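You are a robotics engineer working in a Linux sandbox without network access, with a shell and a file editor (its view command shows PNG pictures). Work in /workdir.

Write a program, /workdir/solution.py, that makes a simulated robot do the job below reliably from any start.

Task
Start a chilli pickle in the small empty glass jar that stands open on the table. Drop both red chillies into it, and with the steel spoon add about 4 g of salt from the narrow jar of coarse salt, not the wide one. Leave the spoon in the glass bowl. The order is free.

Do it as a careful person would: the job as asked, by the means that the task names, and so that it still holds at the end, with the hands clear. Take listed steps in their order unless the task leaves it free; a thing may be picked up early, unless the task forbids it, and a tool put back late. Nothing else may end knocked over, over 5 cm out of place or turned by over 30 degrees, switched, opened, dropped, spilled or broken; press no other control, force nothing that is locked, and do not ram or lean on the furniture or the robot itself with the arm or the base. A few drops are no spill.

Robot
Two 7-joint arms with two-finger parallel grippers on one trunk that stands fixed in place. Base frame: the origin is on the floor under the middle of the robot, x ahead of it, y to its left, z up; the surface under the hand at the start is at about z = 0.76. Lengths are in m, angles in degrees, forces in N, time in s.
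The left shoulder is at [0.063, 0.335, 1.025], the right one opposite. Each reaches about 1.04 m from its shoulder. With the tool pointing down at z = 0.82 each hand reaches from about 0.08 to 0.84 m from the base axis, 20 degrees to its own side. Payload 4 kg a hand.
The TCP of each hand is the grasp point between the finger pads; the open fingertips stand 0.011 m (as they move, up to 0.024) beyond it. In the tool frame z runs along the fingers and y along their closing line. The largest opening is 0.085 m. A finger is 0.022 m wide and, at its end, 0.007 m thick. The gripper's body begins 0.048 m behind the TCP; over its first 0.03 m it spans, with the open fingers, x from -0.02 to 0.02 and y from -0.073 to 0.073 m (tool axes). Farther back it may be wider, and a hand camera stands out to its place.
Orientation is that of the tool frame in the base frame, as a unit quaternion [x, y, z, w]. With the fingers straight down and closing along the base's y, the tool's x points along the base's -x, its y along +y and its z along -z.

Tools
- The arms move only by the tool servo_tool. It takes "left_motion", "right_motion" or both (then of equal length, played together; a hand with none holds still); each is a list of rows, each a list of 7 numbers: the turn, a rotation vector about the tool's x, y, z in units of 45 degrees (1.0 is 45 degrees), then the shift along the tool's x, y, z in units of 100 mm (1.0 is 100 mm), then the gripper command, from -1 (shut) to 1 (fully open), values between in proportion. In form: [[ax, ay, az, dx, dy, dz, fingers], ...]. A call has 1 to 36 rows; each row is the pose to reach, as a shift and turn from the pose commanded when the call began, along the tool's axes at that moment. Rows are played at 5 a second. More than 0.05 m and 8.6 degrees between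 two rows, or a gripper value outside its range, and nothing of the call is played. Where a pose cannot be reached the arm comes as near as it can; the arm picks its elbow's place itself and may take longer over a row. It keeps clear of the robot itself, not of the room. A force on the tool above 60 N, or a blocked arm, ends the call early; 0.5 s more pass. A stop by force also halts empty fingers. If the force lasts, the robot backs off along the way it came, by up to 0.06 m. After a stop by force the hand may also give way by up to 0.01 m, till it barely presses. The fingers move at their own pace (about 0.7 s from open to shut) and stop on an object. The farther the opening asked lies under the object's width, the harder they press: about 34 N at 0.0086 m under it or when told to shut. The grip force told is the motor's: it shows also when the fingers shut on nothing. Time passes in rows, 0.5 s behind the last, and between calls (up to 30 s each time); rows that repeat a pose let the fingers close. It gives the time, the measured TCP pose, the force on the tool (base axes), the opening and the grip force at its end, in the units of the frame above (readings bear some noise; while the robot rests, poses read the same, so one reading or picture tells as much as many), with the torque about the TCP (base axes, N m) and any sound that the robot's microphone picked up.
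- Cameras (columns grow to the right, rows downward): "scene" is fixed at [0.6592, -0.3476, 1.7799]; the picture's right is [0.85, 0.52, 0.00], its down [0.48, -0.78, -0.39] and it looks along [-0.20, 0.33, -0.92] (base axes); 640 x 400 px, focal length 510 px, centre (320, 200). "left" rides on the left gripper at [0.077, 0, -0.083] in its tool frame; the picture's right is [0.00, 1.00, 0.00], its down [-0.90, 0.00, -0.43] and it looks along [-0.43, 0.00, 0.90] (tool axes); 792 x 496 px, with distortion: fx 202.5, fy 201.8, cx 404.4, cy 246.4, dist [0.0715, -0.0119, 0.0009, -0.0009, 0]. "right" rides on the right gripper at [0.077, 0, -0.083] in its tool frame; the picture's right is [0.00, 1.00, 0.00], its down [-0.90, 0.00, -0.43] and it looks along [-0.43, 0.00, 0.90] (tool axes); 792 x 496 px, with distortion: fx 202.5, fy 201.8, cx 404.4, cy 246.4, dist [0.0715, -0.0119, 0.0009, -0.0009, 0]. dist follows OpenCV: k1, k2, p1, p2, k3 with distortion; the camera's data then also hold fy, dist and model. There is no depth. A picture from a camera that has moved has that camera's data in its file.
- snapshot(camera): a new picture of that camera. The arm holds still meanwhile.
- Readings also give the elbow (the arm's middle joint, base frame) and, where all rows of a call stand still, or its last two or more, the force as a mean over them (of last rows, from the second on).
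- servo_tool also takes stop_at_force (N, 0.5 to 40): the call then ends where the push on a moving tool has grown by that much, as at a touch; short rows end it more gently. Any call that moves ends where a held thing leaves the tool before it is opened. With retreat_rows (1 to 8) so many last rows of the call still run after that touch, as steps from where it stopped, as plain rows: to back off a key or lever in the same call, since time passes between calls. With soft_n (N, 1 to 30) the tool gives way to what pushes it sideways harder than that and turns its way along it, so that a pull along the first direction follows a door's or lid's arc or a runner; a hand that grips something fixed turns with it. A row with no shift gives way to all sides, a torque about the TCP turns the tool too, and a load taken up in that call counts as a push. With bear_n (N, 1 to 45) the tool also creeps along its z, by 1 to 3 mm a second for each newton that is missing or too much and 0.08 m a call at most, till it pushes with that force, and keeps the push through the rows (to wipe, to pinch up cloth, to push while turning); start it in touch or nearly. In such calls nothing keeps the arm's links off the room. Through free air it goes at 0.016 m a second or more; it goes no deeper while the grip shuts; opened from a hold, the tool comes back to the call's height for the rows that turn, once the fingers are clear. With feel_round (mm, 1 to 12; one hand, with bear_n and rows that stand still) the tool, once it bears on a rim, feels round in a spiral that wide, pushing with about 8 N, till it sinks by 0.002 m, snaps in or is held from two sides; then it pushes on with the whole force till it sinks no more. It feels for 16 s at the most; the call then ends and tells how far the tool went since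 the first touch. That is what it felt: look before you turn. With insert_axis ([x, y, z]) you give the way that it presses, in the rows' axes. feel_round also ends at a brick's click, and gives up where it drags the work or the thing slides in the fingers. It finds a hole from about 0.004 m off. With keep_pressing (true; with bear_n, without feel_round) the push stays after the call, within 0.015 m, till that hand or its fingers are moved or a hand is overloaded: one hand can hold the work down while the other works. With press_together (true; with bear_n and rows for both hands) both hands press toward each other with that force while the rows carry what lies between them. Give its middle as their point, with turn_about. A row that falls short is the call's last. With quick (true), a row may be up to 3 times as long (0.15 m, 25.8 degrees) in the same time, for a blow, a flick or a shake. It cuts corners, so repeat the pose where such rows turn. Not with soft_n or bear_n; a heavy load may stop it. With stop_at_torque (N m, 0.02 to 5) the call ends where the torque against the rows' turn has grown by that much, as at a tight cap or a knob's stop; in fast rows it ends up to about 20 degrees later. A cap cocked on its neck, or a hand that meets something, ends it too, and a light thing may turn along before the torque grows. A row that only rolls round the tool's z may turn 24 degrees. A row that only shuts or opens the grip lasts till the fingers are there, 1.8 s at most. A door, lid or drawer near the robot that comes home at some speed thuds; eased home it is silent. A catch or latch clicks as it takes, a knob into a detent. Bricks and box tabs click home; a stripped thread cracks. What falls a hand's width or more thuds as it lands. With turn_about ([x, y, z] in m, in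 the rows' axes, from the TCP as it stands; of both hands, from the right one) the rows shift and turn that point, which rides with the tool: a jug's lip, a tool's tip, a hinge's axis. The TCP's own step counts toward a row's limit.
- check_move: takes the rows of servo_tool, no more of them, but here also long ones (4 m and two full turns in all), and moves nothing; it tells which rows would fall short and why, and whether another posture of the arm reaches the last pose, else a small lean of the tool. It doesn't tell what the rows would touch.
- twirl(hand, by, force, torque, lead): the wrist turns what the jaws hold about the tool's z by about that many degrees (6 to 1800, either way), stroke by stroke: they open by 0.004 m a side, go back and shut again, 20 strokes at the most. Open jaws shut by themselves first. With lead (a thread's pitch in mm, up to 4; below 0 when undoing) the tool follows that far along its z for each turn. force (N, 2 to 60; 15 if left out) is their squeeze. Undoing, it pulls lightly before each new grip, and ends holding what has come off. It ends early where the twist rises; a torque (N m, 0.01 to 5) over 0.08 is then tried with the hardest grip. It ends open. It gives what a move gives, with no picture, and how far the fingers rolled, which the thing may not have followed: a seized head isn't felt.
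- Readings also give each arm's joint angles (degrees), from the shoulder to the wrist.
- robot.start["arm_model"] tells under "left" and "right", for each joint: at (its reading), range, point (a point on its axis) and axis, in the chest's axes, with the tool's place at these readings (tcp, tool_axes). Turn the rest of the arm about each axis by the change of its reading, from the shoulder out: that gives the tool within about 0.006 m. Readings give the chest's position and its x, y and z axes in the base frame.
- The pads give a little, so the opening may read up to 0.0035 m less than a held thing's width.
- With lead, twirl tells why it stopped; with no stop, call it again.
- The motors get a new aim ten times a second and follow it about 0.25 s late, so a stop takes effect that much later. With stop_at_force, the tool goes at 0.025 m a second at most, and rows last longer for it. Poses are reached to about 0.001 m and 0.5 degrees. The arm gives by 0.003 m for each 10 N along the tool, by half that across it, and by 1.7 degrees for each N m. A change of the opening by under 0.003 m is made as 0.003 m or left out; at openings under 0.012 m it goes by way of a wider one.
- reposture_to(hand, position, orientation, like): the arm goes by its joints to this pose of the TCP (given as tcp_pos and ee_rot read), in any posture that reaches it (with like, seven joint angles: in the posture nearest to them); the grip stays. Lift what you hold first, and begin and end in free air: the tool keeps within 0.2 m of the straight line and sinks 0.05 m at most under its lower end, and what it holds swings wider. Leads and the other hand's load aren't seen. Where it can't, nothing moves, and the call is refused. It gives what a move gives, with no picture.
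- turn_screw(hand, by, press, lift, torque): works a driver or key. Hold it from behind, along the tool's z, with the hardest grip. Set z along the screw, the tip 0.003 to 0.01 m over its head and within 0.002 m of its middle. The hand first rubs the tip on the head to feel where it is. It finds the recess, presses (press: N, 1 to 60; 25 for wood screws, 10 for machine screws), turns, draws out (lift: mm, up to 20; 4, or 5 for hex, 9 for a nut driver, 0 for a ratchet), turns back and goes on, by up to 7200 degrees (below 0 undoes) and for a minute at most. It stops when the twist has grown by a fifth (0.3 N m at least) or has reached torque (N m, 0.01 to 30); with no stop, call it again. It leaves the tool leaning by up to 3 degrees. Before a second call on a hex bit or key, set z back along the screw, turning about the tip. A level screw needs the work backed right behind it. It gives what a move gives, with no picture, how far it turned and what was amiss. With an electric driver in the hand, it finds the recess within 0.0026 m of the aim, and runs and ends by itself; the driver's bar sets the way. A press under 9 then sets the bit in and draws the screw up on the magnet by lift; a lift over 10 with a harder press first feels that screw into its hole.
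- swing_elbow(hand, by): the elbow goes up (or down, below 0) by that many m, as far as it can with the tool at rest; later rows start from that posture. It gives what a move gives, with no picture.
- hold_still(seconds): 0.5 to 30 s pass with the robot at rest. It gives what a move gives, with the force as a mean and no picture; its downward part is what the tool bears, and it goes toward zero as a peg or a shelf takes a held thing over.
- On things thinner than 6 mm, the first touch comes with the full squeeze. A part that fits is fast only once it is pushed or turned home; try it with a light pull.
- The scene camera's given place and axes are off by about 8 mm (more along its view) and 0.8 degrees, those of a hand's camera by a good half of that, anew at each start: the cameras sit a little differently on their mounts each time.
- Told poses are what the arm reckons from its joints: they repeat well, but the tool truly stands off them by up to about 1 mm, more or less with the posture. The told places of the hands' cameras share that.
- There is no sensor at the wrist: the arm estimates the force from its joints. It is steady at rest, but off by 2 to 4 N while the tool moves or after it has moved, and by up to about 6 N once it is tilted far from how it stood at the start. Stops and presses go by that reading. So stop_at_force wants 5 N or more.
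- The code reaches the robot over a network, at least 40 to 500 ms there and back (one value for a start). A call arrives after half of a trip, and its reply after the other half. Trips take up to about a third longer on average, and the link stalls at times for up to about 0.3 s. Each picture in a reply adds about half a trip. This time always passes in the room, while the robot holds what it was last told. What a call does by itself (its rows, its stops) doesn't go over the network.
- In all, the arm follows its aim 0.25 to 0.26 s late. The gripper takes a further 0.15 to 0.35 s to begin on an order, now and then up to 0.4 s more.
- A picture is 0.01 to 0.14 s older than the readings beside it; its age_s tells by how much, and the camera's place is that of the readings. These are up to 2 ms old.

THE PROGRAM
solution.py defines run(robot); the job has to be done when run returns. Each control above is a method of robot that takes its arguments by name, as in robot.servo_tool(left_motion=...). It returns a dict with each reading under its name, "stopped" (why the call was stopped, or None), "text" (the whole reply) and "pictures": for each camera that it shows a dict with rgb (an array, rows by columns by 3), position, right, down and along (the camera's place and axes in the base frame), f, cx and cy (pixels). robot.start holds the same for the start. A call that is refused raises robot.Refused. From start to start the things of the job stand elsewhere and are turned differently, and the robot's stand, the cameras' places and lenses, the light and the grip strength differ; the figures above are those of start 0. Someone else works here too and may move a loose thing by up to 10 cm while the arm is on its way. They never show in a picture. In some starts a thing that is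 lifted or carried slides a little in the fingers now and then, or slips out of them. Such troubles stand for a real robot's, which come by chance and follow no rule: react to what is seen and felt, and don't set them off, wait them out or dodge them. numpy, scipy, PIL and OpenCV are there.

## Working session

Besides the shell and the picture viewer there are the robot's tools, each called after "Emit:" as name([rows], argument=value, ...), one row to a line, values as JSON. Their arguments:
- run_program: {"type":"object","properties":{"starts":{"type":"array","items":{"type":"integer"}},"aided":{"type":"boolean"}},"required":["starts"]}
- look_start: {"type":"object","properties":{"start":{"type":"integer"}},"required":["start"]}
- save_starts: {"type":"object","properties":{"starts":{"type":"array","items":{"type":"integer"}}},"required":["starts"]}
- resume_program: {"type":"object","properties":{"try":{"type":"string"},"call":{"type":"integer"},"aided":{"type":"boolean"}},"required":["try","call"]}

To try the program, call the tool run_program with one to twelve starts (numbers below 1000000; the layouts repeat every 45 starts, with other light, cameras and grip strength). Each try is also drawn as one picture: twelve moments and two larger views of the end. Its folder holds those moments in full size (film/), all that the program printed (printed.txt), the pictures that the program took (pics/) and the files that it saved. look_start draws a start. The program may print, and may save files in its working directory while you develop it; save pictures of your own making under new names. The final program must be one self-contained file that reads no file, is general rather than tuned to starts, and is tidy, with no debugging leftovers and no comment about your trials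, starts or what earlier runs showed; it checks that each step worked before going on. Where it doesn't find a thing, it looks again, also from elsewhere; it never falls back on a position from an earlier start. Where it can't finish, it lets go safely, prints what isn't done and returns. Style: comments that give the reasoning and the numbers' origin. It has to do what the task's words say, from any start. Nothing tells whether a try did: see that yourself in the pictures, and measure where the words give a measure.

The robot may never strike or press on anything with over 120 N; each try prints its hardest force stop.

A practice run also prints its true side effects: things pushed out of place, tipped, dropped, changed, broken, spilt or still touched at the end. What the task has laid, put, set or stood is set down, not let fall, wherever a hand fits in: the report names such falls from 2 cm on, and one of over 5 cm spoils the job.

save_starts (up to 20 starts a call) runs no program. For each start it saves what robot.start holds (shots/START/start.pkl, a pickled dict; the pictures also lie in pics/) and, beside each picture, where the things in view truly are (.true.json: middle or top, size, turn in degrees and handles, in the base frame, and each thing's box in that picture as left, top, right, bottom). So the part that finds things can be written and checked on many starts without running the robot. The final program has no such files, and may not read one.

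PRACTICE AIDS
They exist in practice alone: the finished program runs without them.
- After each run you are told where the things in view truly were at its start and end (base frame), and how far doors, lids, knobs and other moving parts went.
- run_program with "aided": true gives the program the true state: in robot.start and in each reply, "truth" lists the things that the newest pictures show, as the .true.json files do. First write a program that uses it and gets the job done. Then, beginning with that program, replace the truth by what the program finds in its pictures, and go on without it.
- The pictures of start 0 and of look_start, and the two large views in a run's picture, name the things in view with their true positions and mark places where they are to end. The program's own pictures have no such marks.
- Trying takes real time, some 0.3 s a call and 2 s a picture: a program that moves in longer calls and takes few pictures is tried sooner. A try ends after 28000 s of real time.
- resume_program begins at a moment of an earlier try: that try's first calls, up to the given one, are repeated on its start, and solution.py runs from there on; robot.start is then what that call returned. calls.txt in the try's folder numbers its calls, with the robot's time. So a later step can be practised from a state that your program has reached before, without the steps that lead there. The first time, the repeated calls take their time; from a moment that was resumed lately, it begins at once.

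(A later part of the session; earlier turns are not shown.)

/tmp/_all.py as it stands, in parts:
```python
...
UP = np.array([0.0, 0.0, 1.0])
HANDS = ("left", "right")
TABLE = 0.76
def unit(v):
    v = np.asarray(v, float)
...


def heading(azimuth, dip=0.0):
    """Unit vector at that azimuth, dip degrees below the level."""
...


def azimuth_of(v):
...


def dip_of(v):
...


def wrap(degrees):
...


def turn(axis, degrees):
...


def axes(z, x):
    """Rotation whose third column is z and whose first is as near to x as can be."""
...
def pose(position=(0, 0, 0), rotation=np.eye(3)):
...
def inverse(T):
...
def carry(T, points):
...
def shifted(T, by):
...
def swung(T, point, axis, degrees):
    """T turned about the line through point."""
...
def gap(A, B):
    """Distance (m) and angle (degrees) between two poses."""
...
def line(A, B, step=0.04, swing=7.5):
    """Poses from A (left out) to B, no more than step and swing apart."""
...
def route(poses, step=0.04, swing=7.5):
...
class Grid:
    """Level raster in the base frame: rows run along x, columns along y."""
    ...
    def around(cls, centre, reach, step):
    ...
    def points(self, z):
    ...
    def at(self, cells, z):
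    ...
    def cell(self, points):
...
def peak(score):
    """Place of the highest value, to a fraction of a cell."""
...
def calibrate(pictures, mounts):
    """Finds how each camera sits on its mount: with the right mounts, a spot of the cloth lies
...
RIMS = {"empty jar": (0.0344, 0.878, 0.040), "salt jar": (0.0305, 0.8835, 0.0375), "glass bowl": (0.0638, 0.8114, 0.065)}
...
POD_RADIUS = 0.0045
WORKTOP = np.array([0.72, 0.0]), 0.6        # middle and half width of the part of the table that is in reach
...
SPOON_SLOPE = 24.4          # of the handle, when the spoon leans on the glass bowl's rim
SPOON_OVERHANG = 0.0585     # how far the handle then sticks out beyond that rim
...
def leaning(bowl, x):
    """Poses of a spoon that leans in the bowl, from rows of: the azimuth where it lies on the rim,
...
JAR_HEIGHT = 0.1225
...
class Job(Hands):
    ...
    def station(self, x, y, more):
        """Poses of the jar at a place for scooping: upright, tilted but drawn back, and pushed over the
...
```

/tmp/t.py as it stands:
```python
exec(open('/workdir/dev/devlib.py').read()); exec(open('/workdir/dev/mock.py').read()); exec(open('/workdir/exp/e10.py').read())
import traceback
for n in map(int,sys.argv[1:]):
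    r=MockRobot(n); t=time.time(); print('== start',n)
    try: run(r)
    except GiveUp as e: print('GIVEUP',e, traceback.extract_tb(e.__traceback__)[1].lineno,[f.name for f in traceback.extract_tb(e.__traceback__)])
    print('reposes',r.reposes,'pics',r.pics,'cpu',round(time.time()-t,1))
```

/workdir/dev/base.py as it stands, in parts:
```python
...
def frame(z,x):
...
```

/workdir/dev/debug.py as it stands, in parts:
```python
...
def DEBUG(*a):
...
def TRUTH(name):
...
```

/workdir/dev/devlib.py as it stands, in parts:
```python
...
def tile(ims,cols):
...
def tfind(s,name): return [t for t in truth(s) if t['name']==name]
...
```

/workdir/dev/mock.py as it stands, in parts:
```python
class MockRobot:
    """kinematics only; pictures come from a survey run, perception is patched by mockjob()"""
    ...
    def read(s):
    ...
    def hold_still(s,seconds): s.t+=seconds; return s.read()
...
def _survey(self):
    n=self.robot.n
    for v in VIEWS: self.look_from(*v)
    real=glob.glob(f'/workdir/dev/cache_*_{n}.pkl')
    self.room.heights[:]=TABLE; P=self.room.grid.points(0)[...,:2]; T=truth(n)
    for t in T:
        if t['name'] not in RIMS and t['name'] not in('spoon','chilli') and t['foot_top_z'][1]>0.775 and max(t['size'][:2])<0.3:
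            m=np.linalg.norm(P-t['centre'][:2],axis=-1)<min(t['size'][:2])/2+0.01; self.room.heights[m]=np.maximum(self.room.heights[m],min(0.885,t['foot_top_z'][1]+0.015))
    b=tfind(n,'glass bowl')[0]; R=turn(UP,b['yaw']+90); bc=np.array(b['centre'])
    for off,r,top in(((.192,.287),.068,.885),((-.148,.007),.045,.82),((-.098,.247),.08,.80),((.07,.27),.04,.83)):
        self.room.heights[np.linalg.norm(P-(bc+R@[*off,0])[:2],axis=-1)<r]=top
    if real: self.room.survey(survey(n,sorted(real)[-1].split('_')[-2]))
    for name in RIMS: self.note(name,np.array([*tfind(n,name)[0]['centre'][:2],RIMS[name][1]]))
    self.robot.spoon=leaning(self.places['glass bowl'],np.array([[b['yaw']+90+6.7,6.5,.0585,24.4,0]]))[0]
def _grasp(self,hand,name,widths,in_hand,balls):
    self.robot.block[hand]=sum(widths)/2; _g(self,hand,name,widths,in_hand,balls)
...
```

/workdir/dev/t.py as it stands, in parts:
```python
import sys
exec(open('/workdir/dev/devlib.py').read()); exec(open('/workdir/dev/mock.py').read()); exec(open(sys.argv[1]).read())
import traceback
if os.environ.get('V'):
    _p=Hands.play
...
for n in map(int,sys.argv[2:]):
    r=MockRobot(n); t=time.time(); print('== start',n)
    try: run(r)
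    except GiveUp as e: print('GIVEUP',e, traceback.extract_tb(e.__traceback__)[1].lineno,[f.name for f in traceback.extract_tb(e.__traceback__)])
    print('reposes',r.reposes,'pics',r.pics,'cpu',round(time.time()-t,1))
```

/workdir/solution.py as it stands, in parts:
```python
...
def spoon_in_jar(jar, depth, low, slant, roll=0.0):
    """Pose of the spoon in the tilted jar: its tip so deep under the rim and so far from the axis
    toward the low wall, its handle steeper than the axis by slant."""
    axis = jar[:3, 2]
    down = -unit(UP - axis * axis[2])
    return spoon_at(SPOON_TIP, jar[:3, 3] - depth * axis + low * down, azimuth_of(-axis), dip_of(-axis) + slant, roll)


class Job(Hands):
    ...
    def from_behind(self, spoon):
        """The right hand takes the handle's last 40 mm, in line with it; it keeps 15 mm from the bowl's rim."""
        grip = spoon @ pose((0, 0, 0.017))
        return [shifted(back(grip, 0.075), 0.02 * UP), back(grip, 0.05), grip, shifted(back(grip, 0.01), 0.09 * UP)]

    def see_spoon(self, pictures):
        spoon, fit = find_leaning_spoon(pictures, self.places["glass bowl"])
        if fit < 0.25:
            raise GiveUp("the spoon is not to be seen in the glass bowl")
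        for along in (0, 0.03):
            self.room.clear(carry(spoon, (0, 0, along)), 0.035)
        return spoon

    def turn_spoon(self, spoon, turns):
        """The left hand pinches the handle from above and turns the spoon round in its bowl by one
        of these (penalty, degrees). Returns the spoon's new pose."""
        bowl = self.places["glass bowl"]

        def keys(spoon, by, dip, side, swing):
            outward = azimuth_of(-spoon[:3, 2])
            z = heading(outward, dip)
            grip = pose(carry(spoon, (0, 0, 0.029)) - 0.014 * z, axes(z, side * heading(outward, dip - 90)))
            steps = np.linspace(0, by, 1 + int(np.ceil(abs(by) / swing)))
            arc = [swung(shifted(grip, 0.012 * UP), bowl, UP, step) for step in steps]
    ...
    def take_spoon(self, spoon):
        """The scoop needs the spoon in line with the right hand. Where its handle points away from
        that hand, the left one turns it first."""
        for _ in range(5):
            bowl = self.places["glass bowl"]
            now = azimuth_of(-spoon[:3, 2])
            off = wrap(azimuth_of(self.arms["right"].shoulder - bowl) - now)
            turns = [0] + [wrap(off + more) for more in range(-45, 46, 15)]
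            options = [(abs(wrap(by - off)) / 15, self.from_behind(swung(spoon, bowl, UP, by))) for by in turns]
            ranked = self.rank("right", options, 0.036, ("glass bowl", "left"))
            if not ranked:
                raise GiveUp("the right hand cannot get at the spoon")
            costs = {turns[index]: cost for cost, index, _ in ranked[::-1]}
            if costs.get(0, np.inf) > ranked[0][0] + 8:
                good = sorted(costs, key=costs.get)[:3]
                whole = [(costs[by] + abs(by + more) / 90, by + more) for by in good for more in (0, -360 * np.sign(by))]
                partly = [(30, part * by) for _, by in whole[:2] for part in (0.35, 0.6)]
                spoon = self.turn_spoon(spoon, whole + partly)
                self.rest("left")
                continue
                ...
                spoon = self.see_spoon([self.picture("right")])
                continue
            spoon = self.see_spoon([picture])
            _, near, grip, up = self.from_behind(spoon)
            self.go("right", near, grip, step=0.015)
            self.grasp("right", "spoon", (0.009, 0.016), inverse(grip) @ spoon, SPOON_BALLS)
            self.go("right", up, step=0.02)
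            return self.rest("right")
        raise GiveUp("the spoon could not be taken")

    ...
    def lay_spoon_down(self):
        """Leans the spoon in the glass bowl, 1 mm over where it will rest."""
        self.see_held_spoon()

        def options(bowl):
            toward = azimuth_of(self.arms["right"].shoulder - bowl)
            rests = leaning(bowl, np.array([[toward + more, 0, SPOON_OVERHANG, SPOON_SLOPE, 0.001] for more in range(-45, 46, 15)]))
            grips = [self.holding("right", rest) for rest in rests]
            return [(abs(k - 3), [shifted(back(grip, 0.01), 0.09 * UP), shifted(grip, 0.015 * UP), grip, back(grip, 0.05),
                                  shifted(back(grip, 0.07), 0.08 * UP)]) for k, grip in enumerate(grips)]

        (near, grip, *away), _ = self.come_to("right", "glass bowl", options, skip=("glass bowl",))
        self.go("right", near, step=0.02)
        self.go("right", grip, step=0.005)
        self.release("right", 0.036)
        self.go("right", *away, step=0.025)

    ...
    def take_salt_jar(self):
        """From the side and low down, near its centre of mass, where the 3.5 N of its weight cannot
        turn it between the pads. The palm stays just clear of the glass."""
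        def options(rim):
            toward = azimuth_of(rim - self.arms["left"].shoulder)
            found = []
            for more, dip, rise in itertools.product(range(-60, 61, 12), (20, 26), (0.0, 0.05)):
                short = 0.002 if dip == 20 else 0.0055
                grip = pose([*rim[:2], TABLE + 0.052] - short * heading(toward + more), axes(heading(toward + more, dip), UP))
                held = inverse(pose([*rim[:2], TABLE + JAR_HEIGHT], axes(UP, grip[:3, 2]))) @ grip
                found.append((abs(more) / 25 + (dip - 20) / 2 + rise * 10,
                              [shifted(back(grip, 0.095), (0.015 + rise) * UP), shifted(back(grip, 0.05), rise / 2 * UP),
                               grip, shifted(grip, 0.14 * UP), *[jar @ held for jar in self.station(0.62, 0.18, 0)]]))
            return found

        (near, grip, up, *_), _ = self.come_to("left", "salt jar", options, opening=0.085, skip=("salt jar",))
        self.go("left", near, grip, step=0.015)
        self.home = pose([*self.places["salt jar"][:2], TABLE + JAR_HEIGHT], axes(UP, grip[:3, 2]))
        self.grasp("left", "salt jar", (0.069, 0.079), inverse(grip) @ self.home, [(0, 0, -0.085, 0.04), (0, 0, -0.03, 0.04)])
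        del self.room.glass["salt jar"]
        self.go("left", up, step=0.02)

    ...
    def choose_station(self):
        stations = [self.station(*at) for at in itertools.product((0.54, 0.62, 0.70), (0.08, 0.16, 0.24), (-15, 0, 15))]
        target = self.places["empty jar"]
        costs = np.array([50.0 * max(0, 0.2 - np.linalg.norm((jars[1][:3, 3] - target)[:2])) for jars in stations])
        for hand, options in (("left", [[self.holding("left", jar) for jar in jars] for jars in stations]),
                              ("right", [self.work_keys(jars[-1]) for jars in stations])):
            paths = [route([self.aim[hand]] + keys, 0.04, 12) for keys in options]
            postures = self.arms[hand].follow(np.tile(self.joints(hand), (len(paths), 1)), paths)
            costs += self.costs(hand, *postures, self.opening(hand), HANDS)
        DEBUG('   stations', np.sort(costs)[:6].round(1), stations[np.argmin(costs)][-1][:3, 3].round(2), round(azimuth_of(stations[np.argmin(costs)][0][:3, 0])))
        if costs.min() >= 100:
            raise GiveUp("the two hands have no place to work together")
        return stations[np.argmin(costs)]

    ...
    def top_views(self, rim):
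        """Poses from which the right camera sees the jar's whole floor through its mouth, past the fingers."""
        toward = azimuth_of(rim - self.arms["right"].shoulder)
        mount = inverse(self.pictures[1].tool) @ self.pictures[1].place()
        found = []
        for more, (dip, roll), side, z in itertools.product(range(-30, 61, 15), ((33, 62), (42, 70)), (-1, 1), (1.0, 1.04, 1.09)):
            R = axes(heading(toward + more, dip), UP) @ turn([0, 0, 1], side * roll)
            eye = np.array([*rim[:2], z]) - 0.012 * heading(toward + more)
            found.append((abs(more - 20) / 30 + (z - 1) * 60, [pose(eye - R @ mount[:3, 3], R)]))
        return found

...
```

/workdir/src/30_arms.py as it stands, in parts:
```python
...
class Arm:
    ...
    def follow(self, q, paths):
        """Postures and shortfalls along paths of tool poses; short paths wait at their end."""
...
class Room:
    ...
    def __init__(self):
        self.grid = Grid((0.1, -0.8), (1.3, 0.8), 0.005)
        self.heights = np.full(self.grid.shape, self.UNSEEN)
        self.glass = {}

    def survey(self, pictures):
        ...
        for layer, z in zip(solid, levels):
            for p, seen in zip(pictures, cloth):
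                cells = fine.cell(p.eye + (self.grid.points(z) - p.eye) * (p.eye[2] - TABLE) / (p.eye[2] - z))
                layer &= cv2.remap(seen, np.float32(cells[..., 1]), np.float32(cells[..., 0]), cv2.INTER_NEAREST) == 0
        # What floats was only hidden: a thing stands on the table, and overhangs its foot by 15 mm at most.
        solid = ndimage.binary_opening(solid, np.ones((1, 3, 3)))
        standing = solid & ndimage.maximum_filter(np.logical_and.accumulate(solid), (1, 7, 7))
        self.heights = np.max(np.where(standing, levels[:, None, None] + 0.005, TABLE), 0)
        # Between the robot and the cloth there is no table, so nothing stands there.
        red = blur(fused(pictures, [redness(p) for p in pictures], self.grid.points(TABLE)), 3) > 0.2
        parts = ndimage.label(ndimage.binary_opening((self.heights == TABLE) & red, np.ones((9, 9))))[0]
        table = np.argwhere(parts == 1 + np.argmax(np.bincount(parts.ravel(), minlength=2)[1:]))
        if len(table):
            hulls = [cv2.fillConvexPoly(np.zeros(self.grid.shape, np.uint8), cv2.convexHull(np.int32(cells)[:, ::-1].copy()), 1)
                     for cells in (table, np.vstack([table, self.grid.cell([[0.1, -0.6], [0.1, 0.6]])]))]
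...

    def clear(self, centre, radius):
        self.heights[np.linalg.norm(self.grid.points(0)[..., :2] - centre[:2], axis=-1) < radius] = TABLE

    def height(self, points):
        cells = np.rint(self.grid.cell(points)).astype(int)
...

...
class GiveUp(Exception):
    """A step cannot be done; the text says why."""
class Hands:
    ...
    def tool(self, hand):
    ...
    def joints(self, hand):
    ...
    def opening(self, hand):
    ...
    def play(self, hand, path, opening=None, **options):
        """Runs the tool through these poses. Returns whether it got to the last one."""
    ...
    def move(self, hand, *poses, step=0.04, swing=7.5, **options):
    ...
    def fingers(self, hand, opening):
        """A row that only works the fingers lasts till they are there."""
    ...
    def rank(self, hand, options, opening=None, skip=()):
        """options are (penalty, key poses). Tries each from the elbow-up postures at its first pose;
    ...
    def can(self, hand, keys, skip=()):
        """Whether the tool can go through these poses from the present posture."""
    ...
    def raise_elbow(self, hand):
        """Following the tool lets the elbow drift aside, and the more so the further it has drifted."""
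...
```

View /workdir/view/a.png

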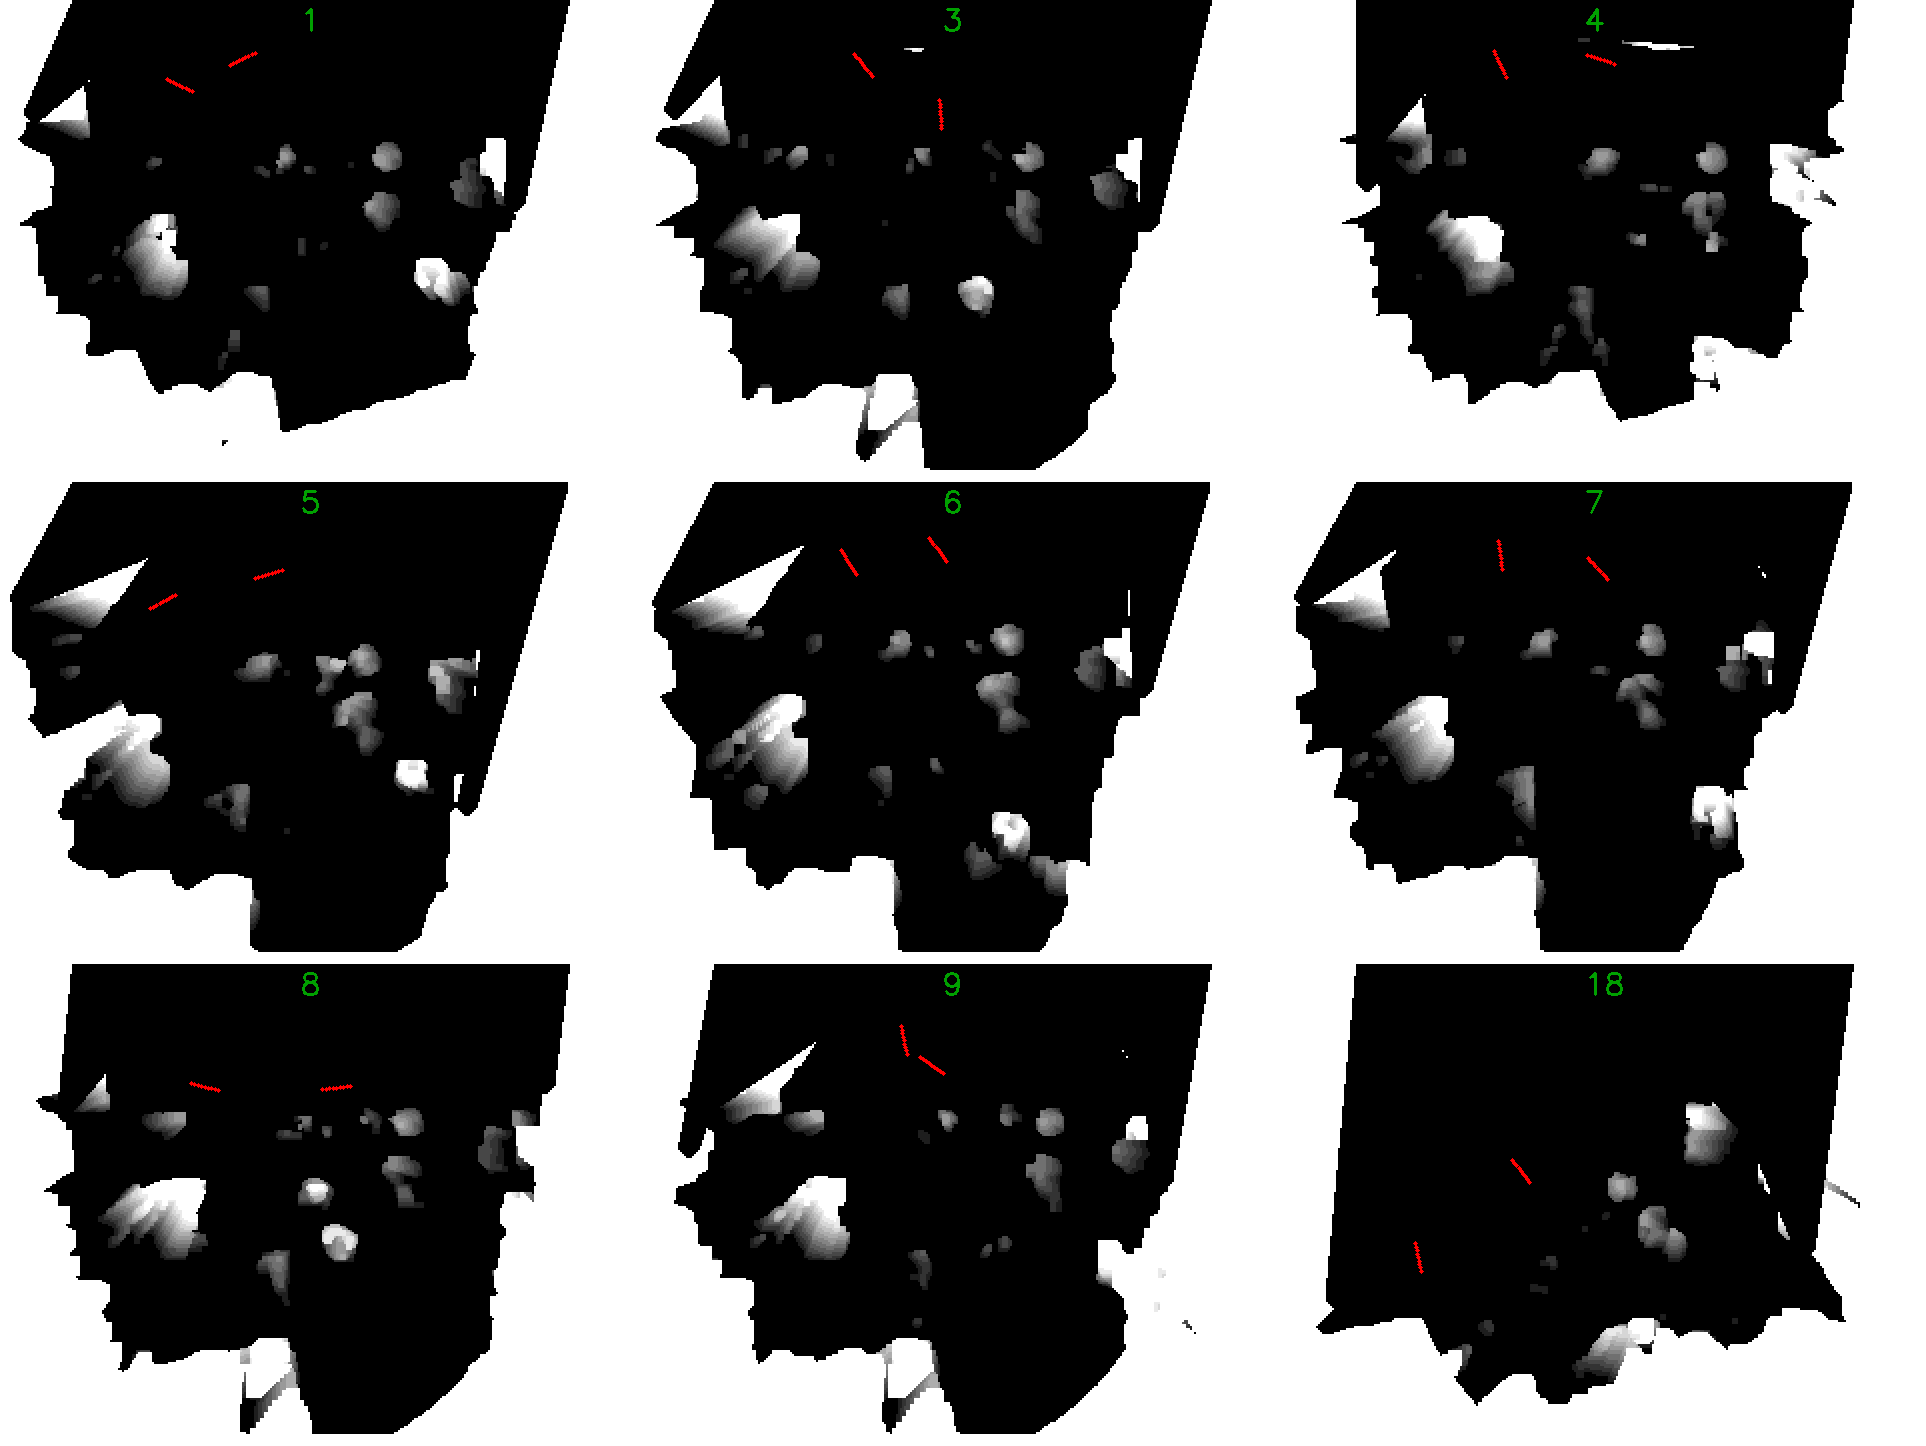

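```bash
cd /workdir; python3 - <<'EOF'
s=open('src/30_arms.py').read()
a=s.index("        # Between the robot and the cloth"); b=s.index("    def clear(self")
s=s[:a]+"\n"+s[b:]
s=s.replace('''    def height(self, points):''','''    def open_up(self, centre, radius):
        """Round a small thing on open cloth, what counts as unseen is the air beyond the table's edge."""
        parts = ndimage.label(self.heights > TABLE)[0]
        unseen = np.isin(parts, parts[self.heights > self.UNSEEN - 0.005])
        self.heights[unseen & (np.linalg.norm(self.grid.points(0)[..., :2] - centre[:2], axis=-1) < radius)] = TABLE

    def height(self, points):''')
open('src/30_arms.py','w').write(s)
EOF
sed -n '/def survey(self, pictures)/,/def crowding/p' src/30_arms.py | tail -28; cp src/60_job.py /tmp/60_job_old.py
```

```text
            alike = 2 * blur(flats[a] * flats[b], 3) / (blur(flats[a] ** 2 + flats[b] ** 2, 3) + 0.0004)
            same = cv2.morphologyEx(np.uint8((alike > 0.75) & usable[a] & usable[b]), cv2.MORPH_OPEN, np.ones((7, 7)))
            cloth[[a, b]] += same
        levels = np.arange(TABLE + 0.01, self.UNSEEN, 0.01)
        solid = np.ones((len(levels),) + self.grid.shape, bool)
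        for layer, z in zip(solid, levels):
            for p, seen in zip(pictures, cloth):
                cells = fine.cell(p.eye + (self.grid.points(z) - p.eye) * (p.eye[2] - TABLE) / (p.eye[2] - z))
                layer &= cv2.remap(seen, np.float32(cells[..., 1]), np.float32(cells[..., 0]), cv2.INTER_NEAREST) == 0
        # What floats was only hidden: a thing stands on the table, and overhangs its foot by 15 mm at most.
        solid = ndimage.binary_opening(solid, np.ones((1, 3, 3)))
        standing = solid & ndimage.maximum_filter(np.logical_and.accumulate(solid), (1, 7, 7))
        self.heights = np.max(np.where(standing, levels[:, None, None] + 0.005, TABLE), 0)

    def clear(self, centre, radius):
        self.heights[np.linalg.norm(self.grid.points(0)[..., :2] - centre[:2], axis=-1) < radius] = TABLE

    def open_up(self, centre, radius):
        """Round a small thing on open cloth, what counts as unseen is the air beyond the table's edge."""
        parts = ndimage.label(self.heights > TABLE)[0]
        unseen = np.isin(parts, parts[self.heights > self.UNSEEN - 0.005])
        self.heights[unseen & (np.linalg.norm(self.grid.points(0)[..., :2] - centre[:2], axis=-1) < radius)] = TABLE

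    def height(self, points):
        cells = np.rint(self.grid.cell(points)).astype(int)
        return self.heights[tuple(np.clip(cells[..., k], 0, self.grid.shape[k] - 1) for k in (0, 1))]

    def crowding(self, balls, margin, skip=()):
```

```bash
cd /workdir; grep -h "held jar" runs/01[12]*/log.txt | cut -c1-140; grep -h "held spoon False" runs/01[12]*/log.txt | awk '{print $(NF-4),$(NF-3)}' | tr '\n' ' '; cat exp/e10.py | tail -22
```

```text
   held jar [ 0.0668 -0.0003 -0.0281 26.9179] 0.46 [0.46, 0.46, 0.46, 0.26, 0.26, 0.19, 0.39]
   held jar [ 0.0677 -0.0002 -0.0212 20.4853] 0.46 [0.46, 0.35, 0.22, 0.4, 0.35, 0.42, 0.42]
   held jar [ 0.0631  0.0003 -0.0219 22.1522] 0.51 [0.51, 0.51, 0.51, 0.43, 0.51, 0.25, 0.23]
   held jar [ 0.0681 -0.0002 -0.0247 20.4889] 0.49 [0.49, 0.36, 0.28, 0.36, 0.34, 0.29, 0.36]
   held jar [ 0.0682 -0.0007 -0.0243 20.8943] 0.49 [0.49, 0.49, 0.49, 0.37, 0.22, 0.24, 0.22]
   held jar [ 0.0684 -0.001  -0.0238 20.7667] 0.48 [0.48, 0.42, 0.34, 0.48, 0.22, 0.33, 0.2]
   held jar [ 0.068  -0.0007 -0.0241 20.5166] 0.48 [0.48, 0.48, 0.47, 0.21, 0.36, 0.18, 0.21]
   held jar [ 0.0677 -0.0006 -0.0249 20.9028] 0.41 [0.41, 0.3, 0.2, 0.23, 0.1, 0.16, 0.2]
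   held jar [ 0.0678 -0.0002 -0.024  21.1234] 0.41 [0.41, 0.41, 0.19, 0.19, 0.3, 0.18, 0.3]
   held jar [ 0.0678  0.0004 -0.0235 20.6241] 0.42 [0.42, 0.42, 0.19, 0.42, 0.32, 0.23, 0.41]
   held jar [ 0.0682  0.0009 -0.0232 20.7027] 0.4 [0.4, 0.4, 0.4, 0.4, 0.19, 0.19, 0.31]
   held jar [ 0.069   0.0006 -0.0232 20.9312] 0.39 [0.38, 0.38, 0.38, 0.17, 0.29, 0.39, 0.3]
   held jar [ 0.0686  0.0009 -0.0234 20.8655] 0.4 [0.39, 0.39, 0.18, 0.39, 0.18, 0.3, 0.4]
   held jar [ 0.0683  0.0001 -0.023  20.8286] 0.6 [0.6, 0.6, 0.6, 0.6, 0.6, 0.36, 0.51]
   held jar [ 0.0678  0.0004 -0.0226 20.8515] 0.59 [0.59, 0.59, 0.51, 0.59, 0.27, 0.4, 0.59]
   held jar [ 0.0694  0.0001 -0.0209 21.1829] 0.61 [0.61, 0.61, 0.61, 0.61, 0.61, 0.4, 0.61]
   held jar [ 0.0696 -0.0001 -0.0207 21.2407] 0.59 [0.59, 0.59, 0.59, 0.59, 0.59, 0.38, 0.26]
   held jar [ 0.0667  0.0001 -0.0269 27.2783] 0.51 [0.51, 0.51, 0.26, 0.51, 0.42, 0.42, 0.42]
   held jar [ 0.066   0.     -0.0267 27.4915] 0.6 [0.6, 0.6, 0.6, 0.46, 0.31, 0.59, 0.4]
   held jar [ 0.0667  0.0003 -0.0263 26.9691] 0.62 [0.62, 0.62, 0.58, 0.5, 0.33, 0.41, 0.3]
   held jar [ 0.0667  0.0003 -0.0266 27.319 ] 0.62 [0.62, 0.62, 0.61, 0.51, 0.41, 0.31, 0.62]
0.4 [ 0.54 [ 0.5 [ 0.5 [ -0.1011] 0.45 0.45 [-0.0021 0.4181] 0.39 0.3314] 0.34 -0.0067] 0.38 -0.0594] 0.4 -0.3338] 0.44 -0.5108] 0.46             toward = azimuth_of(keys[-1][:3, 2]); roll = -90 if keys[-1][2, 1] * -1 < 0 else 90
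            opts = []
            for dip in (30, 38):
                for roll in (-90, 90):
                    R = axes(heading(toward, dip), UP) @ turn([0, 0, 1], roll)
                    opts.append((abs(dip - 38) / 8, [pose([*rim[:2], 1.0] - R @ [0.077, 0, -0.083], R)]))
            try: J.go_best('right', opts, steady=True); J.picture('right'); status(J, 'count')
            except GiveUp as e: DEBUG(e)
        J.rest('right')
    J.put_salt_jar_back(); status(J, 'back')
    for place, z in ((J.places['empty jar'], 0.915), (SPILL, 0.86)):
        toward = azimuth_of(place[:2] - J.arms['left'].shoulder[:2])
        opts = [(abs(m) / 20 + abs(dip - 55) / 10, [pose([*place[:2], z + 0.11] - R @ [0.077, 0, -0.083], R)]) for m in (-30, 0, 30) for dip in (40, 55) for R in [axes(heading(toward + m, dip), UP)]]
        try: J.go_best('left', opts); J.picture('left')
        except GiveUp as e: DEBUG(e)
    J.rest('left')
    J.lay_spoon_down(); status(J, 'laid')
    J.see_spoon([J.picture('right')])
    r = robot.snapshot(camera='scene')
    DEBUG([t for t in r.get('truth', []) if t['name'] in ('empty jar', 'salt jar', 'spoon')], r['text'][:600])
DEPTHS = (0.080, 0.076)
SPILL = np.array([0.62, -0.12])
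```

```bash
cd /workdir; cat > src/60_job.py <<'EOF'


# ---------------------------------------------------------------- handling and looking

# Where the hands look from: position, azimuth and dip of the tool. The camera looks 25 degrees lower.
VIEWS = (("left", (0.48, 0.27, 1.04), -8, 56), ("right", (0.46, -0.22, 1.04), 15, 56),
         ("right", (0.68, -0.17, 1.02), 20, 42), ("left", (0.78, 0.25, 1.02), -12, 42))
MORE_VIEWS = (("left", (0.72, 0.45, 1.04), 20, 42), ("right", (0.70, -0.45, 1.04), -15, 42),
              ("right", (0.55, -0.10, 1.06), 35, 65), ("left", (0.55, 0.10, 1.06), -35, 65))
NEAR_VIEWS = (("right", (0.42, -0.28, 1.05), 0, 70), ("left", (0.42, 0.08, 1.05), -20, 70))
REST = {"left": pose((0.52, 0.33, 1.05), axes(heading(0, 50), UP)),
        "right": pose((0.57, -0.28, 1.05), axes(heading(58, 15), UP))}


class Slipped(Exception):
    """A thing has left the fingers, or was never between them."""


def back(T, distance):
    return shifted(T, -distance * T[:3, 2])


class Worker(Hands):
    """Knows where the vessels stand and what the hands hold, and keeps checking both."""

    def __init__(self, robot):
        super().__init__(robot)
        self.pictures = [self.picture(h, robot.start) for h in HANDS]
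        self.places = {}                        # middle of each vessel's rim
        self.held = {h: None for h in HANDS}
        self.in_hand = {}                       # pose of the held thing in the tool frame
        self.bulk = {}                          # balls round it, in its own frame
        self.width = {}                         # opening that the fingers read on it

    def go(self, hand, *poses, **options):
        arrived = self.move(hand, *poses, **options)
        self.feel(hand, arrived)
        if not arrived:
            raise GiveUp("the %s hand was stopped (%s)" % (hand, self.now["stopped"]))

    def go_best(self, hand, options, **more):
        try:
            index = self.reach(hand, options, **more)
        except GiveUp:
            self.feel(hand, False)
            raise
        self.feel(hand, True)
        return index

    def feel(self, hand, arrived):
        """Fingers that have lost their thing shut further."""
        if self.held[hand] and not arrived:
            self.now = self.robot.hold_still(seconds=1.0)
        for h in HANDS:
            if self.held[h] and self.opening(h) < 0.5 * self.width[h]:
                name, self.held[h], self.load[h] = self.held[h], None, []
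                raise Slipped("the %s slipped out of the %s hand" % (name, h))

    def grasp(self, hand, name, widths, in_hand, balls):
        """Shuts the fingers; balls (x, y, z, radius) give the thing's bulk in its own frame."""
        before, width = self.opening(hand), self.fingers(hand, 0.0)
        DEBUG('   grasp', hand, name, width, self.now[hand + '_finger_force'], self.now[hand + '_contact_force'], self.now['time_s'])
        if not widths[0] <= width <= widths[1]:
            self.fingers(hand, before)
            self.go(hand, back(self.aim[hand], 0.06), step=0.02)
            raise Slipped("the %s hand did not get hold of the %s" % (hand, name))
        self.held[hand], self.width[hand], self.bulk[hand] = name, width, balls
        self.hold(hand, in_hand)

    def hold(self, hand, in_hand):
        self.in_hand[hand] = in_hand
        self.load[hand] = [(*carry(in_hand, ball[:3]), ball[3]) for ball in self.bulk[hand]]

    def release(self, hand, opening):
        self.held[hand], self.load[hand] = None, []
        self.fingers(hand, opening)

    def holding(self, hand, thing):
        """The tool pose that has the held thing at this pose."""
        return thing @ inverse(self.in_hand[hand])

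    def rise(self, hand):
        """Straight up, till the hand is over the jars; at full stretch it has to draw in, too."""
        here = self.aim[hand]
        if here[2, 3] < 0.95:
            inward = unit((self.arms[hand].shoulder - here[:3, 3]) * [1, 1, 0])
            ends = [shifted(here, (0.96 - here[2, 3]) * UP + more * inward) for more in (0, 0.03, 0.08)]
            short = self.arms[hand].follow(np.tile(self.joints(hand), (3, 1)), [line(here, end) for end in ends])[1].max(1)
            self.go(hand, ends[int(np.argmin(np.maximum(short, 0.002)))], step=0.025)

    def rest(self, hand):
        self.go_best(hand, [(0, [REST[hand]])], opening=None if self.held[hand] else 0.085)

    def insist(self, step, times=5):
        """A step starts from what it sees, so after a slip it is simply begun again."""
        for remaining in range(times)[::-1]:
            try:
                return step()
            except Slipped as slip:
                print(slip)
                DEBUG('SLIP', slip, self.now['time_s'], self.now['stopped'], [self.tool(h)[:3, 3].round(3) for h in HANDS])
                if not remaining:
                    raise GiveUp(slip)

    def look_from(self, hand, position, azimuth, dip):
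        self.go_best(hand, [(0, [pose(position, axes(heading(azimuth, dip), UP))])], opening=0.085)
        return self.picture(hand)

    def note(self, name, place):
        self.places[name] = place
        self.room.glass[name] = (place[0], place[1], RIMS[name][2], RIMS[name][1] + 0.001)
        self.room.clear(place, RIMS[name][2] + 0.03)

    def place(self, name):
        if name not in self.places:
            raise GiveUp("the %s was not found" % name)
        return self.places[name]

    def survey(self):
        """Looks over the table, sets the cameras right and finds the three vessels."""
        for views in (VIEWS, MORE_VIEWS):
            self.pictures += [self.look_from(*view) for view in views]
            calibrate(self.pictures[-8:], self.mounts)
            self.room.survey(self.pictures)
            for name in ("salt jar", "glass bowl", "empty jar"):
                others = [place for other, place in self.places.items() if other != name]
                place, score = find_vessel(self.pictures, name, *WORKTOP, others)
                DEBUG(name, place.round(4), round(score, 2))
                if score > 0.27:
                    self.note(name, place)
            if len(self.places) == 3:
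                return

    def view(self, hand):
        """A picture in which what the hand holds is known to hide the room."""
        picture = self.picture(hand)
        picture.cover = [(*carry(picture.tool, ball[:3]), ball[3]) for ball in self.load[hand]]
        return picture

    def still_there(self, name, hand):
        """Checks a vessel's place and makes it more exact. One that is off by over 4 mm may be on the
        move, so two looks have to agree. Returns the last picture, or None if the vessel is gone."""
        for _ in range(4):
            picture, last = self.view(hand), self.places[name]
            place, score = find_vessel([picture], name, last, 0.012)
            DEBUG('   check', name, place.round(4), (place - last).round(4), round(score, 2), TRUTH(name))
            if score < 0.24:
                return None
            self.note(name, place)
            if np.linalg.norm(place - last) < 0.004:
                return picture
        return None

    def find_again(self, name, hand):
        """A vessel is not where it was: it may have been moved by up to 0.1 m. The hand looks from
        higher up and from both sides; it does not turn, so that it spills nothing."""
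        self.rise(hand)
        raised, pictures = shifted(self.aim[hand], 0.025 * UP), []
        forward = azimuth_of(raised[:3, 2] + 0.3 * raised[:3, 0])
        others = [place for other, place in self.places.items() if other != name]
        for side, behind, reach in ((-0.07, 0.05, 0.13), (0.07, 0.05, 0.13), (-0.13, 0.13, 0.25), (0.13, 0.13, 0.25)):
            for share in (1, 0.5, 0):
                spot = shifted(raised, share * side * heading(forward + 90) - behind * heading(forward))
                if self.can(hand, [spot], (name,)):
                    self.go(hand, spot, step=0.025)
                    break
            pictures.append(self.view(hand))
            place, score = find_vessel(pictures[-3:], name, self.places[name], reach, others)
            DEBUG('   again', name, place.round(4), round(score, 2), TRUTH(name))
            if len(pictures) > 1 and score > 0.27:
                return self.note(name, place)
        raise GiveUp("the %s is not to be seen" % name)

    def come_to(self, hand, name, options_for, closer=0, **more):
        """Goes to the first pose of the best option for that vessel, and on by so many more, and makes
        sure at each that the vessel has not been moved meanwhile. Returns the option's index and the
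        last picture."""
        for _ in range(4):
            index = self.go_best(hand, options_for(self.place(name)), **more)
            picture = self.still_there(name, hand)
            for k in range(1, closer + 1):
                if picture:
                    self.go(hand, options_for(self.places[name])[index][1][k], step=0.02, swing=5)
                    picture = self.still_there(name, hand)
            if picture:
                return index, picture
            self.find_again(name, hand)
        raise GiveUp("the %s does not stay in its place" % name)
EOF
cat > src/70_salt.py <<'EOF'


# ---------------------------------------------------------------- the salt

SALT_WANTED = 4.0
SPOON_TIP = np.array([-0.004, 0, 0.168])
SPOON_BALLS = [(0, 0, z, 0.008) for z in (0.06, 0.08, 0.1)] + [(-0.004, 0, z, 0.017) for z in (0.128, 0.153)]
JAR_TILT = 75               # the salt heaps at about 45 degrees, so it gathers at the low wall and stays in
JAR_ROLL = 50               # about the jar's axis, which brings the left camera over its mouth
UPRIGHT, DRAWN_BACK, OVER_SPOON = 0, 1, 3       # indices into a station's poses
SHOW = (0.018, 0.006, -10)  # where in the salt jar's mouth the spoon is shown to the left camera
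GRAMS_PER_DEPTH = 500       # each mm that the spoon goes further into the heap loads half a gram


def spoon_at(place, azimuth, dip, roll=0.0):
    """Pose of the spoon with its tip at that place."""
    R = axes(heading(azimuth, dip), UP) @ turn([0, 0, 1], roll)
    return pose(place - R @ SPOON_TIP, R)


def spoon_in_jar(jar, depth, low, slant, roll=0.0):
    """Pose of the spoon in the tilted jar: its tip so deep under the rim and so far from the axis
    toward the low wall, its handle steeper than the axis by slant."""
    axis = jar[:3, 2]
    down = -unit(UP - axis * axis[2])
    return spoon_at(jar[:3, 3] - depth * axis + low * down, azimuth_of(-axis), dip_of(-axis) + slant, roll)


def from_behind(spoon):
    """The right hand takes the handle's last 40 mm, in line with it; it keeps 15 mm from the bowl's rim."""
    grip = spoon @ pose((0, 0, 0.017))
    return [shifted(back(grip, 0.075), 0.02 * UP), back(grip, 0.05), grip, shifted(back(grip, 0.01), 0.09 * UP)]


class Salter(Worker):
    """The salt lies 90 mm down in a jar with a mouth of 56 mm, where a spoon can't be levelled. So the
    left hand tilts that jar toward the spoon in the right hand."""

    def __init__(self, robot):
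        super().__init__(robot)
        self.salt = 0.0             # grams in the pickle jar
        self.heap = 0.0655          # depth under the tilted jar's rim at which the spoon meets salt
        self.home = None            # pose in which the salt jar stood
        self.station = None         # its poses for scooping
        self.jar_fit = 0.34         # least score at which the jar is taken as seen in the hand
        self.spoon = None           # pose of the spoon in the glass bowl, as long as that is known

    # -- the spoon

    def see_spoon(self, pictures):
        spoon, fit = find_leaning_spoon(pictures, self.place("glass bowl"))
        self.spoon = spoon if fit > 0.22 else None
        for along in (0, 0.03) * (fit > 0.22):
            self.room.clear(carry(spoon, (0, 0, along)), 0.035)
        return self.spoon is not None

    def look_for_spoon(self):
        """Both hands look into the glass bowl, then again from elsewhere."""
        for hand in HANDS:
            self.rise(hand)
        for more, dip in ((0, 50), (35, 35)):
            pictures = []
            for hand in HANDS:
                def options(bowl):
                    toward = azimuth_of(bowl - self.arms[hand].shoulder) + more * (1 if hand == "right" else -1)
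                    return [(abs(aside) / 20 + far * 10, [pose(bowl - far * z, axes(z, UP))]) for aside in (0, -20, 20)
                            for z in [heading(toward + aside, dip)] for far in (0.2, 0.26)]

                pictures.append(self.come_to(hand, "glass bowl", options, opening=0.085)[1])
                if self.see_spoon(pictures):
                    return
                self.rest(hand)
        raise GiveUp("the spoon is not to be seen in the glass bowl")

    def spoon_still_there(self, hand):
        """A last look before the fingers go to the handle."""
        picture = self.still_there("glass bowl", hand)
        if not picture:
            self.spoon = None
            self.find_again("glass bowl", hand)
        return bool(picture) and self.see_spoon([picture])

    def turn_spoon(self, turns):
        """The left hand pinches the handle from above and turns the spoon round in its bowl by one
        of these (penalty, degrees)."""
        def keys(by, dip, side, swing):
            outward = azimuth_of(-self.spoon[:3, 2])
            z = heading(outward, dip)
            grip = pose(carry(self.spoon, (0, 0, 0.029)) - 0.014 * z, axes(z, side * heading(outward, dip - 90)))
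            steps = np.linspace(0, by, 1 + int(np.ceil(abs(by) / swing)))
            arc = [swung(shifted(grip, 0.012 * UP), self.places["glass bowl"], UP, step) for step in steps]
            view = shifted(back(grip, 0.08), 0.02 * UP - 0.07 * heading(outward) * (side > 0))     # the bowl clear of the fingers
            return [view, back(grip, 0.06), grip, *arc, shifted(arc[-1], -0.0115 * UP), shifted(back(arc[-1], 0.05), 0.04 * UP)]

        ways = [(penalty + abs(dip - 70) / 10 + (side < 0), (by, dip, side))
                for penalty, by in turns for dip in (50, 60, 70, 85) for side in (1, -1)]
        index = self.go_best("left", [(p, keys(*way, 30)) for p, way in ways], opening=0.085, skip=("glass bowl",))
        planned = self.spoon
        if not self.spoon_still_there("left") or gap(planned, self.spoon)[0] > 0.025:
            return
        _, over, grip, *arc, down, away = keys(*ways[index][1], 7.5)
        spoon, self.spoon = self.spoon, None
        self.go("left", over, opening=0.036, step=0.015)
        self.go("left", grip, step=0.015)
        self.grasp("left", "spoon", (0.009, 0.016), inverse(grip) @ spoon, [])
        self.go("left", arc[0], step=0.006)
        self.go("left", *arc[1:], swing=8)
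        self.go("left", down, step=0.004)
        self.release("left", 0.036)
        self.go("left", away)
        self.spoon = swung(spoon, self.places["glass bowl"], UP, ways[index][1][0])

    def take_spoon(self):
        """The scoop needs the spoon in line with the right hand. Where its handle points away from
        that hand, the left one turns it first."""
        for _ in range(7):
            if self.spoon is None:
                self.look_for_spoon()
            bowl = self.places["glass bowl"]
            off = wrap(azimuth_of(self.arms["right"].shoulder - bowl) - azimuth_of(-self.spoon[:3, 2]))
            turns = [0] + [wrap(off + more) for more in range(-45, 46, 15)]
            options = [(abs(wrap(by - off)) / 15, from_behind(swung(self.spoon, bowl, UP, by))) for by in turns]
            ranked = self.rank("right", options, 0.036, ("glass bowl", "left"))
            if not ranked:
                raise GiveUp("the right hand cannot get at the spoon")
            costs = {turns[index]: cost for cost, index, _ in ranked[::-1]}
            if costs.get(0, np.inf) > ranked[0][0] + 8:
                good = sorted(costs, key=costs.get)[:3]
                whole = [(costs[by] + abs(by + more) / 90, by + more) for by in good for more in (0, -360 * np.sign(by))]
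                partly = [(30, part * by) for _, by in whole[:2] for part in (0.35, 0.6)]
                self.make_way("right", bowl)
                self.turn_spoon(whole + partly)
                continue
            self.make_way("left", bowl)
            planned = self.spoon
            self.go_best("right", [(0, from_behind(planned))], opening=0.036, skip=("glass bowl",))
            if self.spoon_still_there("right") and gap(planned, self.spoon)[0] < 0.025:
                spoon, self.spoon = self.spoon, None
                _, near, grip, up = from_behind(spoon)
                self.go("right", near, grip, step=0.015)
                self.grasp("right", "spoon", (0.009, 0.016), inverse(grip) @ spoon, SPOON_BALLS)
                self.go("right", up, step=0.02)
                return self.rest("right")
        raise GiveUp("the spoon could not be taken")

    def make_way(self, hand, place):
        if np.linalg.norm(self.aim[hand][:3, 3] - place) < 0.27 and gap(self.aim[hand], REST[hand])[0] > 0.01:
            self.rest(hand)

    def see_held_spoon(self, picture=None):
        """The handle slides between the pads now and then. Returns whether it still lies along the fingers."""
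        seen, fit = fit_held_spoon(picture or self.picture("right"), self.tool("right"), self.in_hand["right"])
        if fit > 0.22:
            self.hold("right", seen)
        return self.in_hand["right"][2, 2] > np.cos(np.radians(18))

    def lay_spoon_down(self):
        """Leans the spoon in the glass bowl, 1 mm over where it will rest."""
        def options(bowl):
            toward = azimuth_of(self.arms["right"].shoulder - bowl)
            rests = leaning(bowl, np.array([[toward + more, 0, SPOON_OVERHANG, SPOON_SLOPE, 0.001] for more in range(-45, 46, 15)]))
            grips = [self.holding("right", rest) for rest in rests]
            return [(abs(k - 3), [shifted(back(grip, 0.01), 0.09 * UP), shifted(grip, 0.015 * UP), grip, back(grip, 0.05),
                                  shifted(back(grip, 0.075), 0.02 * UP)]) for k, grip in enumerate(grips)]

        index, picture = self.come_to("right", "glass bowl", options, skip=("glass bowl",))
        self.see_held_spoon(picture)
        _, near, grip, *away = options(self.places["glass bowl"])[index][1]
        self.go("right", near, step=0.02)
        self.go("right", grip, step=0.005)
        self.release("right", 0.036)
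        self.go("right", *away, step=0.025)
        self.spoon_still_there("right")
        self.rise("right")

    # -- the salt jar

    def take_salt_jar(self):
        """From the side and low down, near its centre of mass, where the 3.5 N of its weight cannot
        turn it between the pads. The palm stays just clear of the glass."""
        def options(rim):
            toward = azimuth_of(rim - self.arms["left"].shoulder)
            found = []
            for more, dip, rise in itertools.product(range(-60, 61, 12), (20, 26), (0.0, 0.05)):
                short = 0.002 if dip == 20 else 0.0055
                grip = pose([*rim[:2], TABLE + 0.052] - short * heading(toward + more), axes(heading(toward + more, dip), UP))
                held = inverse(pose([*rim[:2], TABLE + JAR_HEIGHT], axes(UP, grip[:3, 2]))) @ grip
                found.append((abs(more) / 25 + (dip - 20) / 2 + rise * 10,
                              [shifted(back(grip, 0.095), (0.015 + rise) * UP), shifted(back(grip, 0.055), rise / 2 * UP),
                               grip, shifted(grip, 0.14 * UP), *[jar @ held for jar in self.station_at(0.62, 0.18, 0)]]))
            return found

        self.rise("left")
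        index, _ = self.come_to("left", "salt jar", options, closer=1, opening=0.085, skip=("salt jar",))
        _, near, grip, up, *_ = options(self.places["salt jar"])[index][1]
        self.go("left", near, grip, step=0.015)
        self.home = pose([*self.places["salt jar"][:2], TABLE + JAR_HEIGHT], axes(UP, grip[:3, 2]))
        self.grasp("left", "salt jar", (0.069, 0.079), inverse(grip) @ self.home, [(0, 0, -0.085, 0.04), (0, 0, -0.03, 0.04)])
        self.station = None
        del self.room.glass["salt jar"]
        self.go("left", up, step=0.02)

    def see_held_jar(self):
        """Whether the jar shows where it should be in the hand. In poor light the score is lower
        throughout, so the same low score is not doubted twice."""
        seen, fit = fit_held_jar(self.picture("left"), self.in_hand["left"])
        if fit < self.jar_fit or abs(self.opening("left") - self.width["left"]) > 0.004:
            self.jar_fit = min(self.jar_fit, max(0.85 * fit, 0.24))
            return False
        self.hold("left", seen)
        return True

    def jar_sits_well(self):
        """A jar that has slid far would lead the spoon's handle against the left camera."""
        if not self.see_held_jar():
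            return False
        camera = carry(inverse(self.in_hand["left"]), (0.077, 0, -0.083))
        DEBUG('   camera in jar frame', camera.round(4))
        return camera[0] < -0.035 and camera[2] < 0.05

    def move_jar(self, stage):
        """Along the station's poses, from the one that the jar is nearest to."""
        keys = [self.holding("left", jar) for jar in self.station]
        now = int(np.argmin([np.dot(gap(self.aim["left"], key), (1, 0.003)) for key in keys]))
        way = keys[now + 1:stage + 1] if stage > now else keys[stage:now][::-1]
        self.go("left", *way or [keys[stage]], step=0.02, swing=6)

    def put_salt_jar_back(self):
        """To the place and the turn that it had. It is lowered till the table takes it: the last 8 mm
        by feel, or the last 90 where it may hang lower in the hand than it did."""
        if self.station:
            self.move_jar(UPRIGHT)
            self.station = None
            self.go_best("left", [(0, [self.holding("left", shifted(self.home, 0.15 * UP))])], steady=True)
        sure = self.see_held_jar()
        self.go("left", self.holding("left", shifted(self.home, 0.09 * UP)), step=0.025)
        if sure:
            self.go("left", self.holding("left", shifted(self.home, 0.025 * UP)), step=0.025)
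            self.see_held_jar()
            self.go("left", self.holding("left", shifted(self.home, 0.006 * UP)), step=0.008)
        self.move("left", self.holding("left", shifted(self.home, -0.002 * UP)), step=0.002 if sure else 0.004, stop_at_force=8)
        DEBUG('   set down', sure, self.now['stopped'], (self.tool('left') @ self.in_hand['left'])[:3, 3] - self.home[:3, 3], self.now['left_contact_force'])
        self.release("left", 0.085)
        self.note("salt jar", self.home[:3, 3])
        here = self.aim["left"]
        self.go("left", back(here, 0.055), shifted(back(here, 0.095), 0.065 * UP), step=0.02)
        self.still_there("salt jar", "left")

    # -- scooping

    def station_at(self, x, y, more):
        """Poses of the jar at a place for scooping: upright, tilted but drawn back, and in two steps
        pushed over the spoon. It tilts toward the right hand."""
        middle = np.array([x, y, 1.01])
        forward = azimuth_of(middle - self.arms["left"].shoulder) + more
        upright = pose(middle + 0.06 * UP, axes(UP, heading(forward)))
        tilted = swung(upright, middle, heading(forward), JAR_TILT)
        tilted = swung(tilted, middle, tilted[:3, 2], -JAR_ROLL)
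        away = 0.13 * heading(forward + 90)
        return shifted(upright, away), shifted(tilted, away), back(tilted, 0.055), tilted

    def in_jar(self, jar, *keys):
        return [self.holding("right", spoon_in_jar(jar, *key)) for key in keys]

    def scoop_keys(self, jar, depth):
        """The tip slides along the low wall, 4 mm over the glass, and rises out of the heap."""
        return self.in_jar(jar, (0.045, 0.016, 15), (0.058, 0.0295, 15), (depth, 0.0295, 15),
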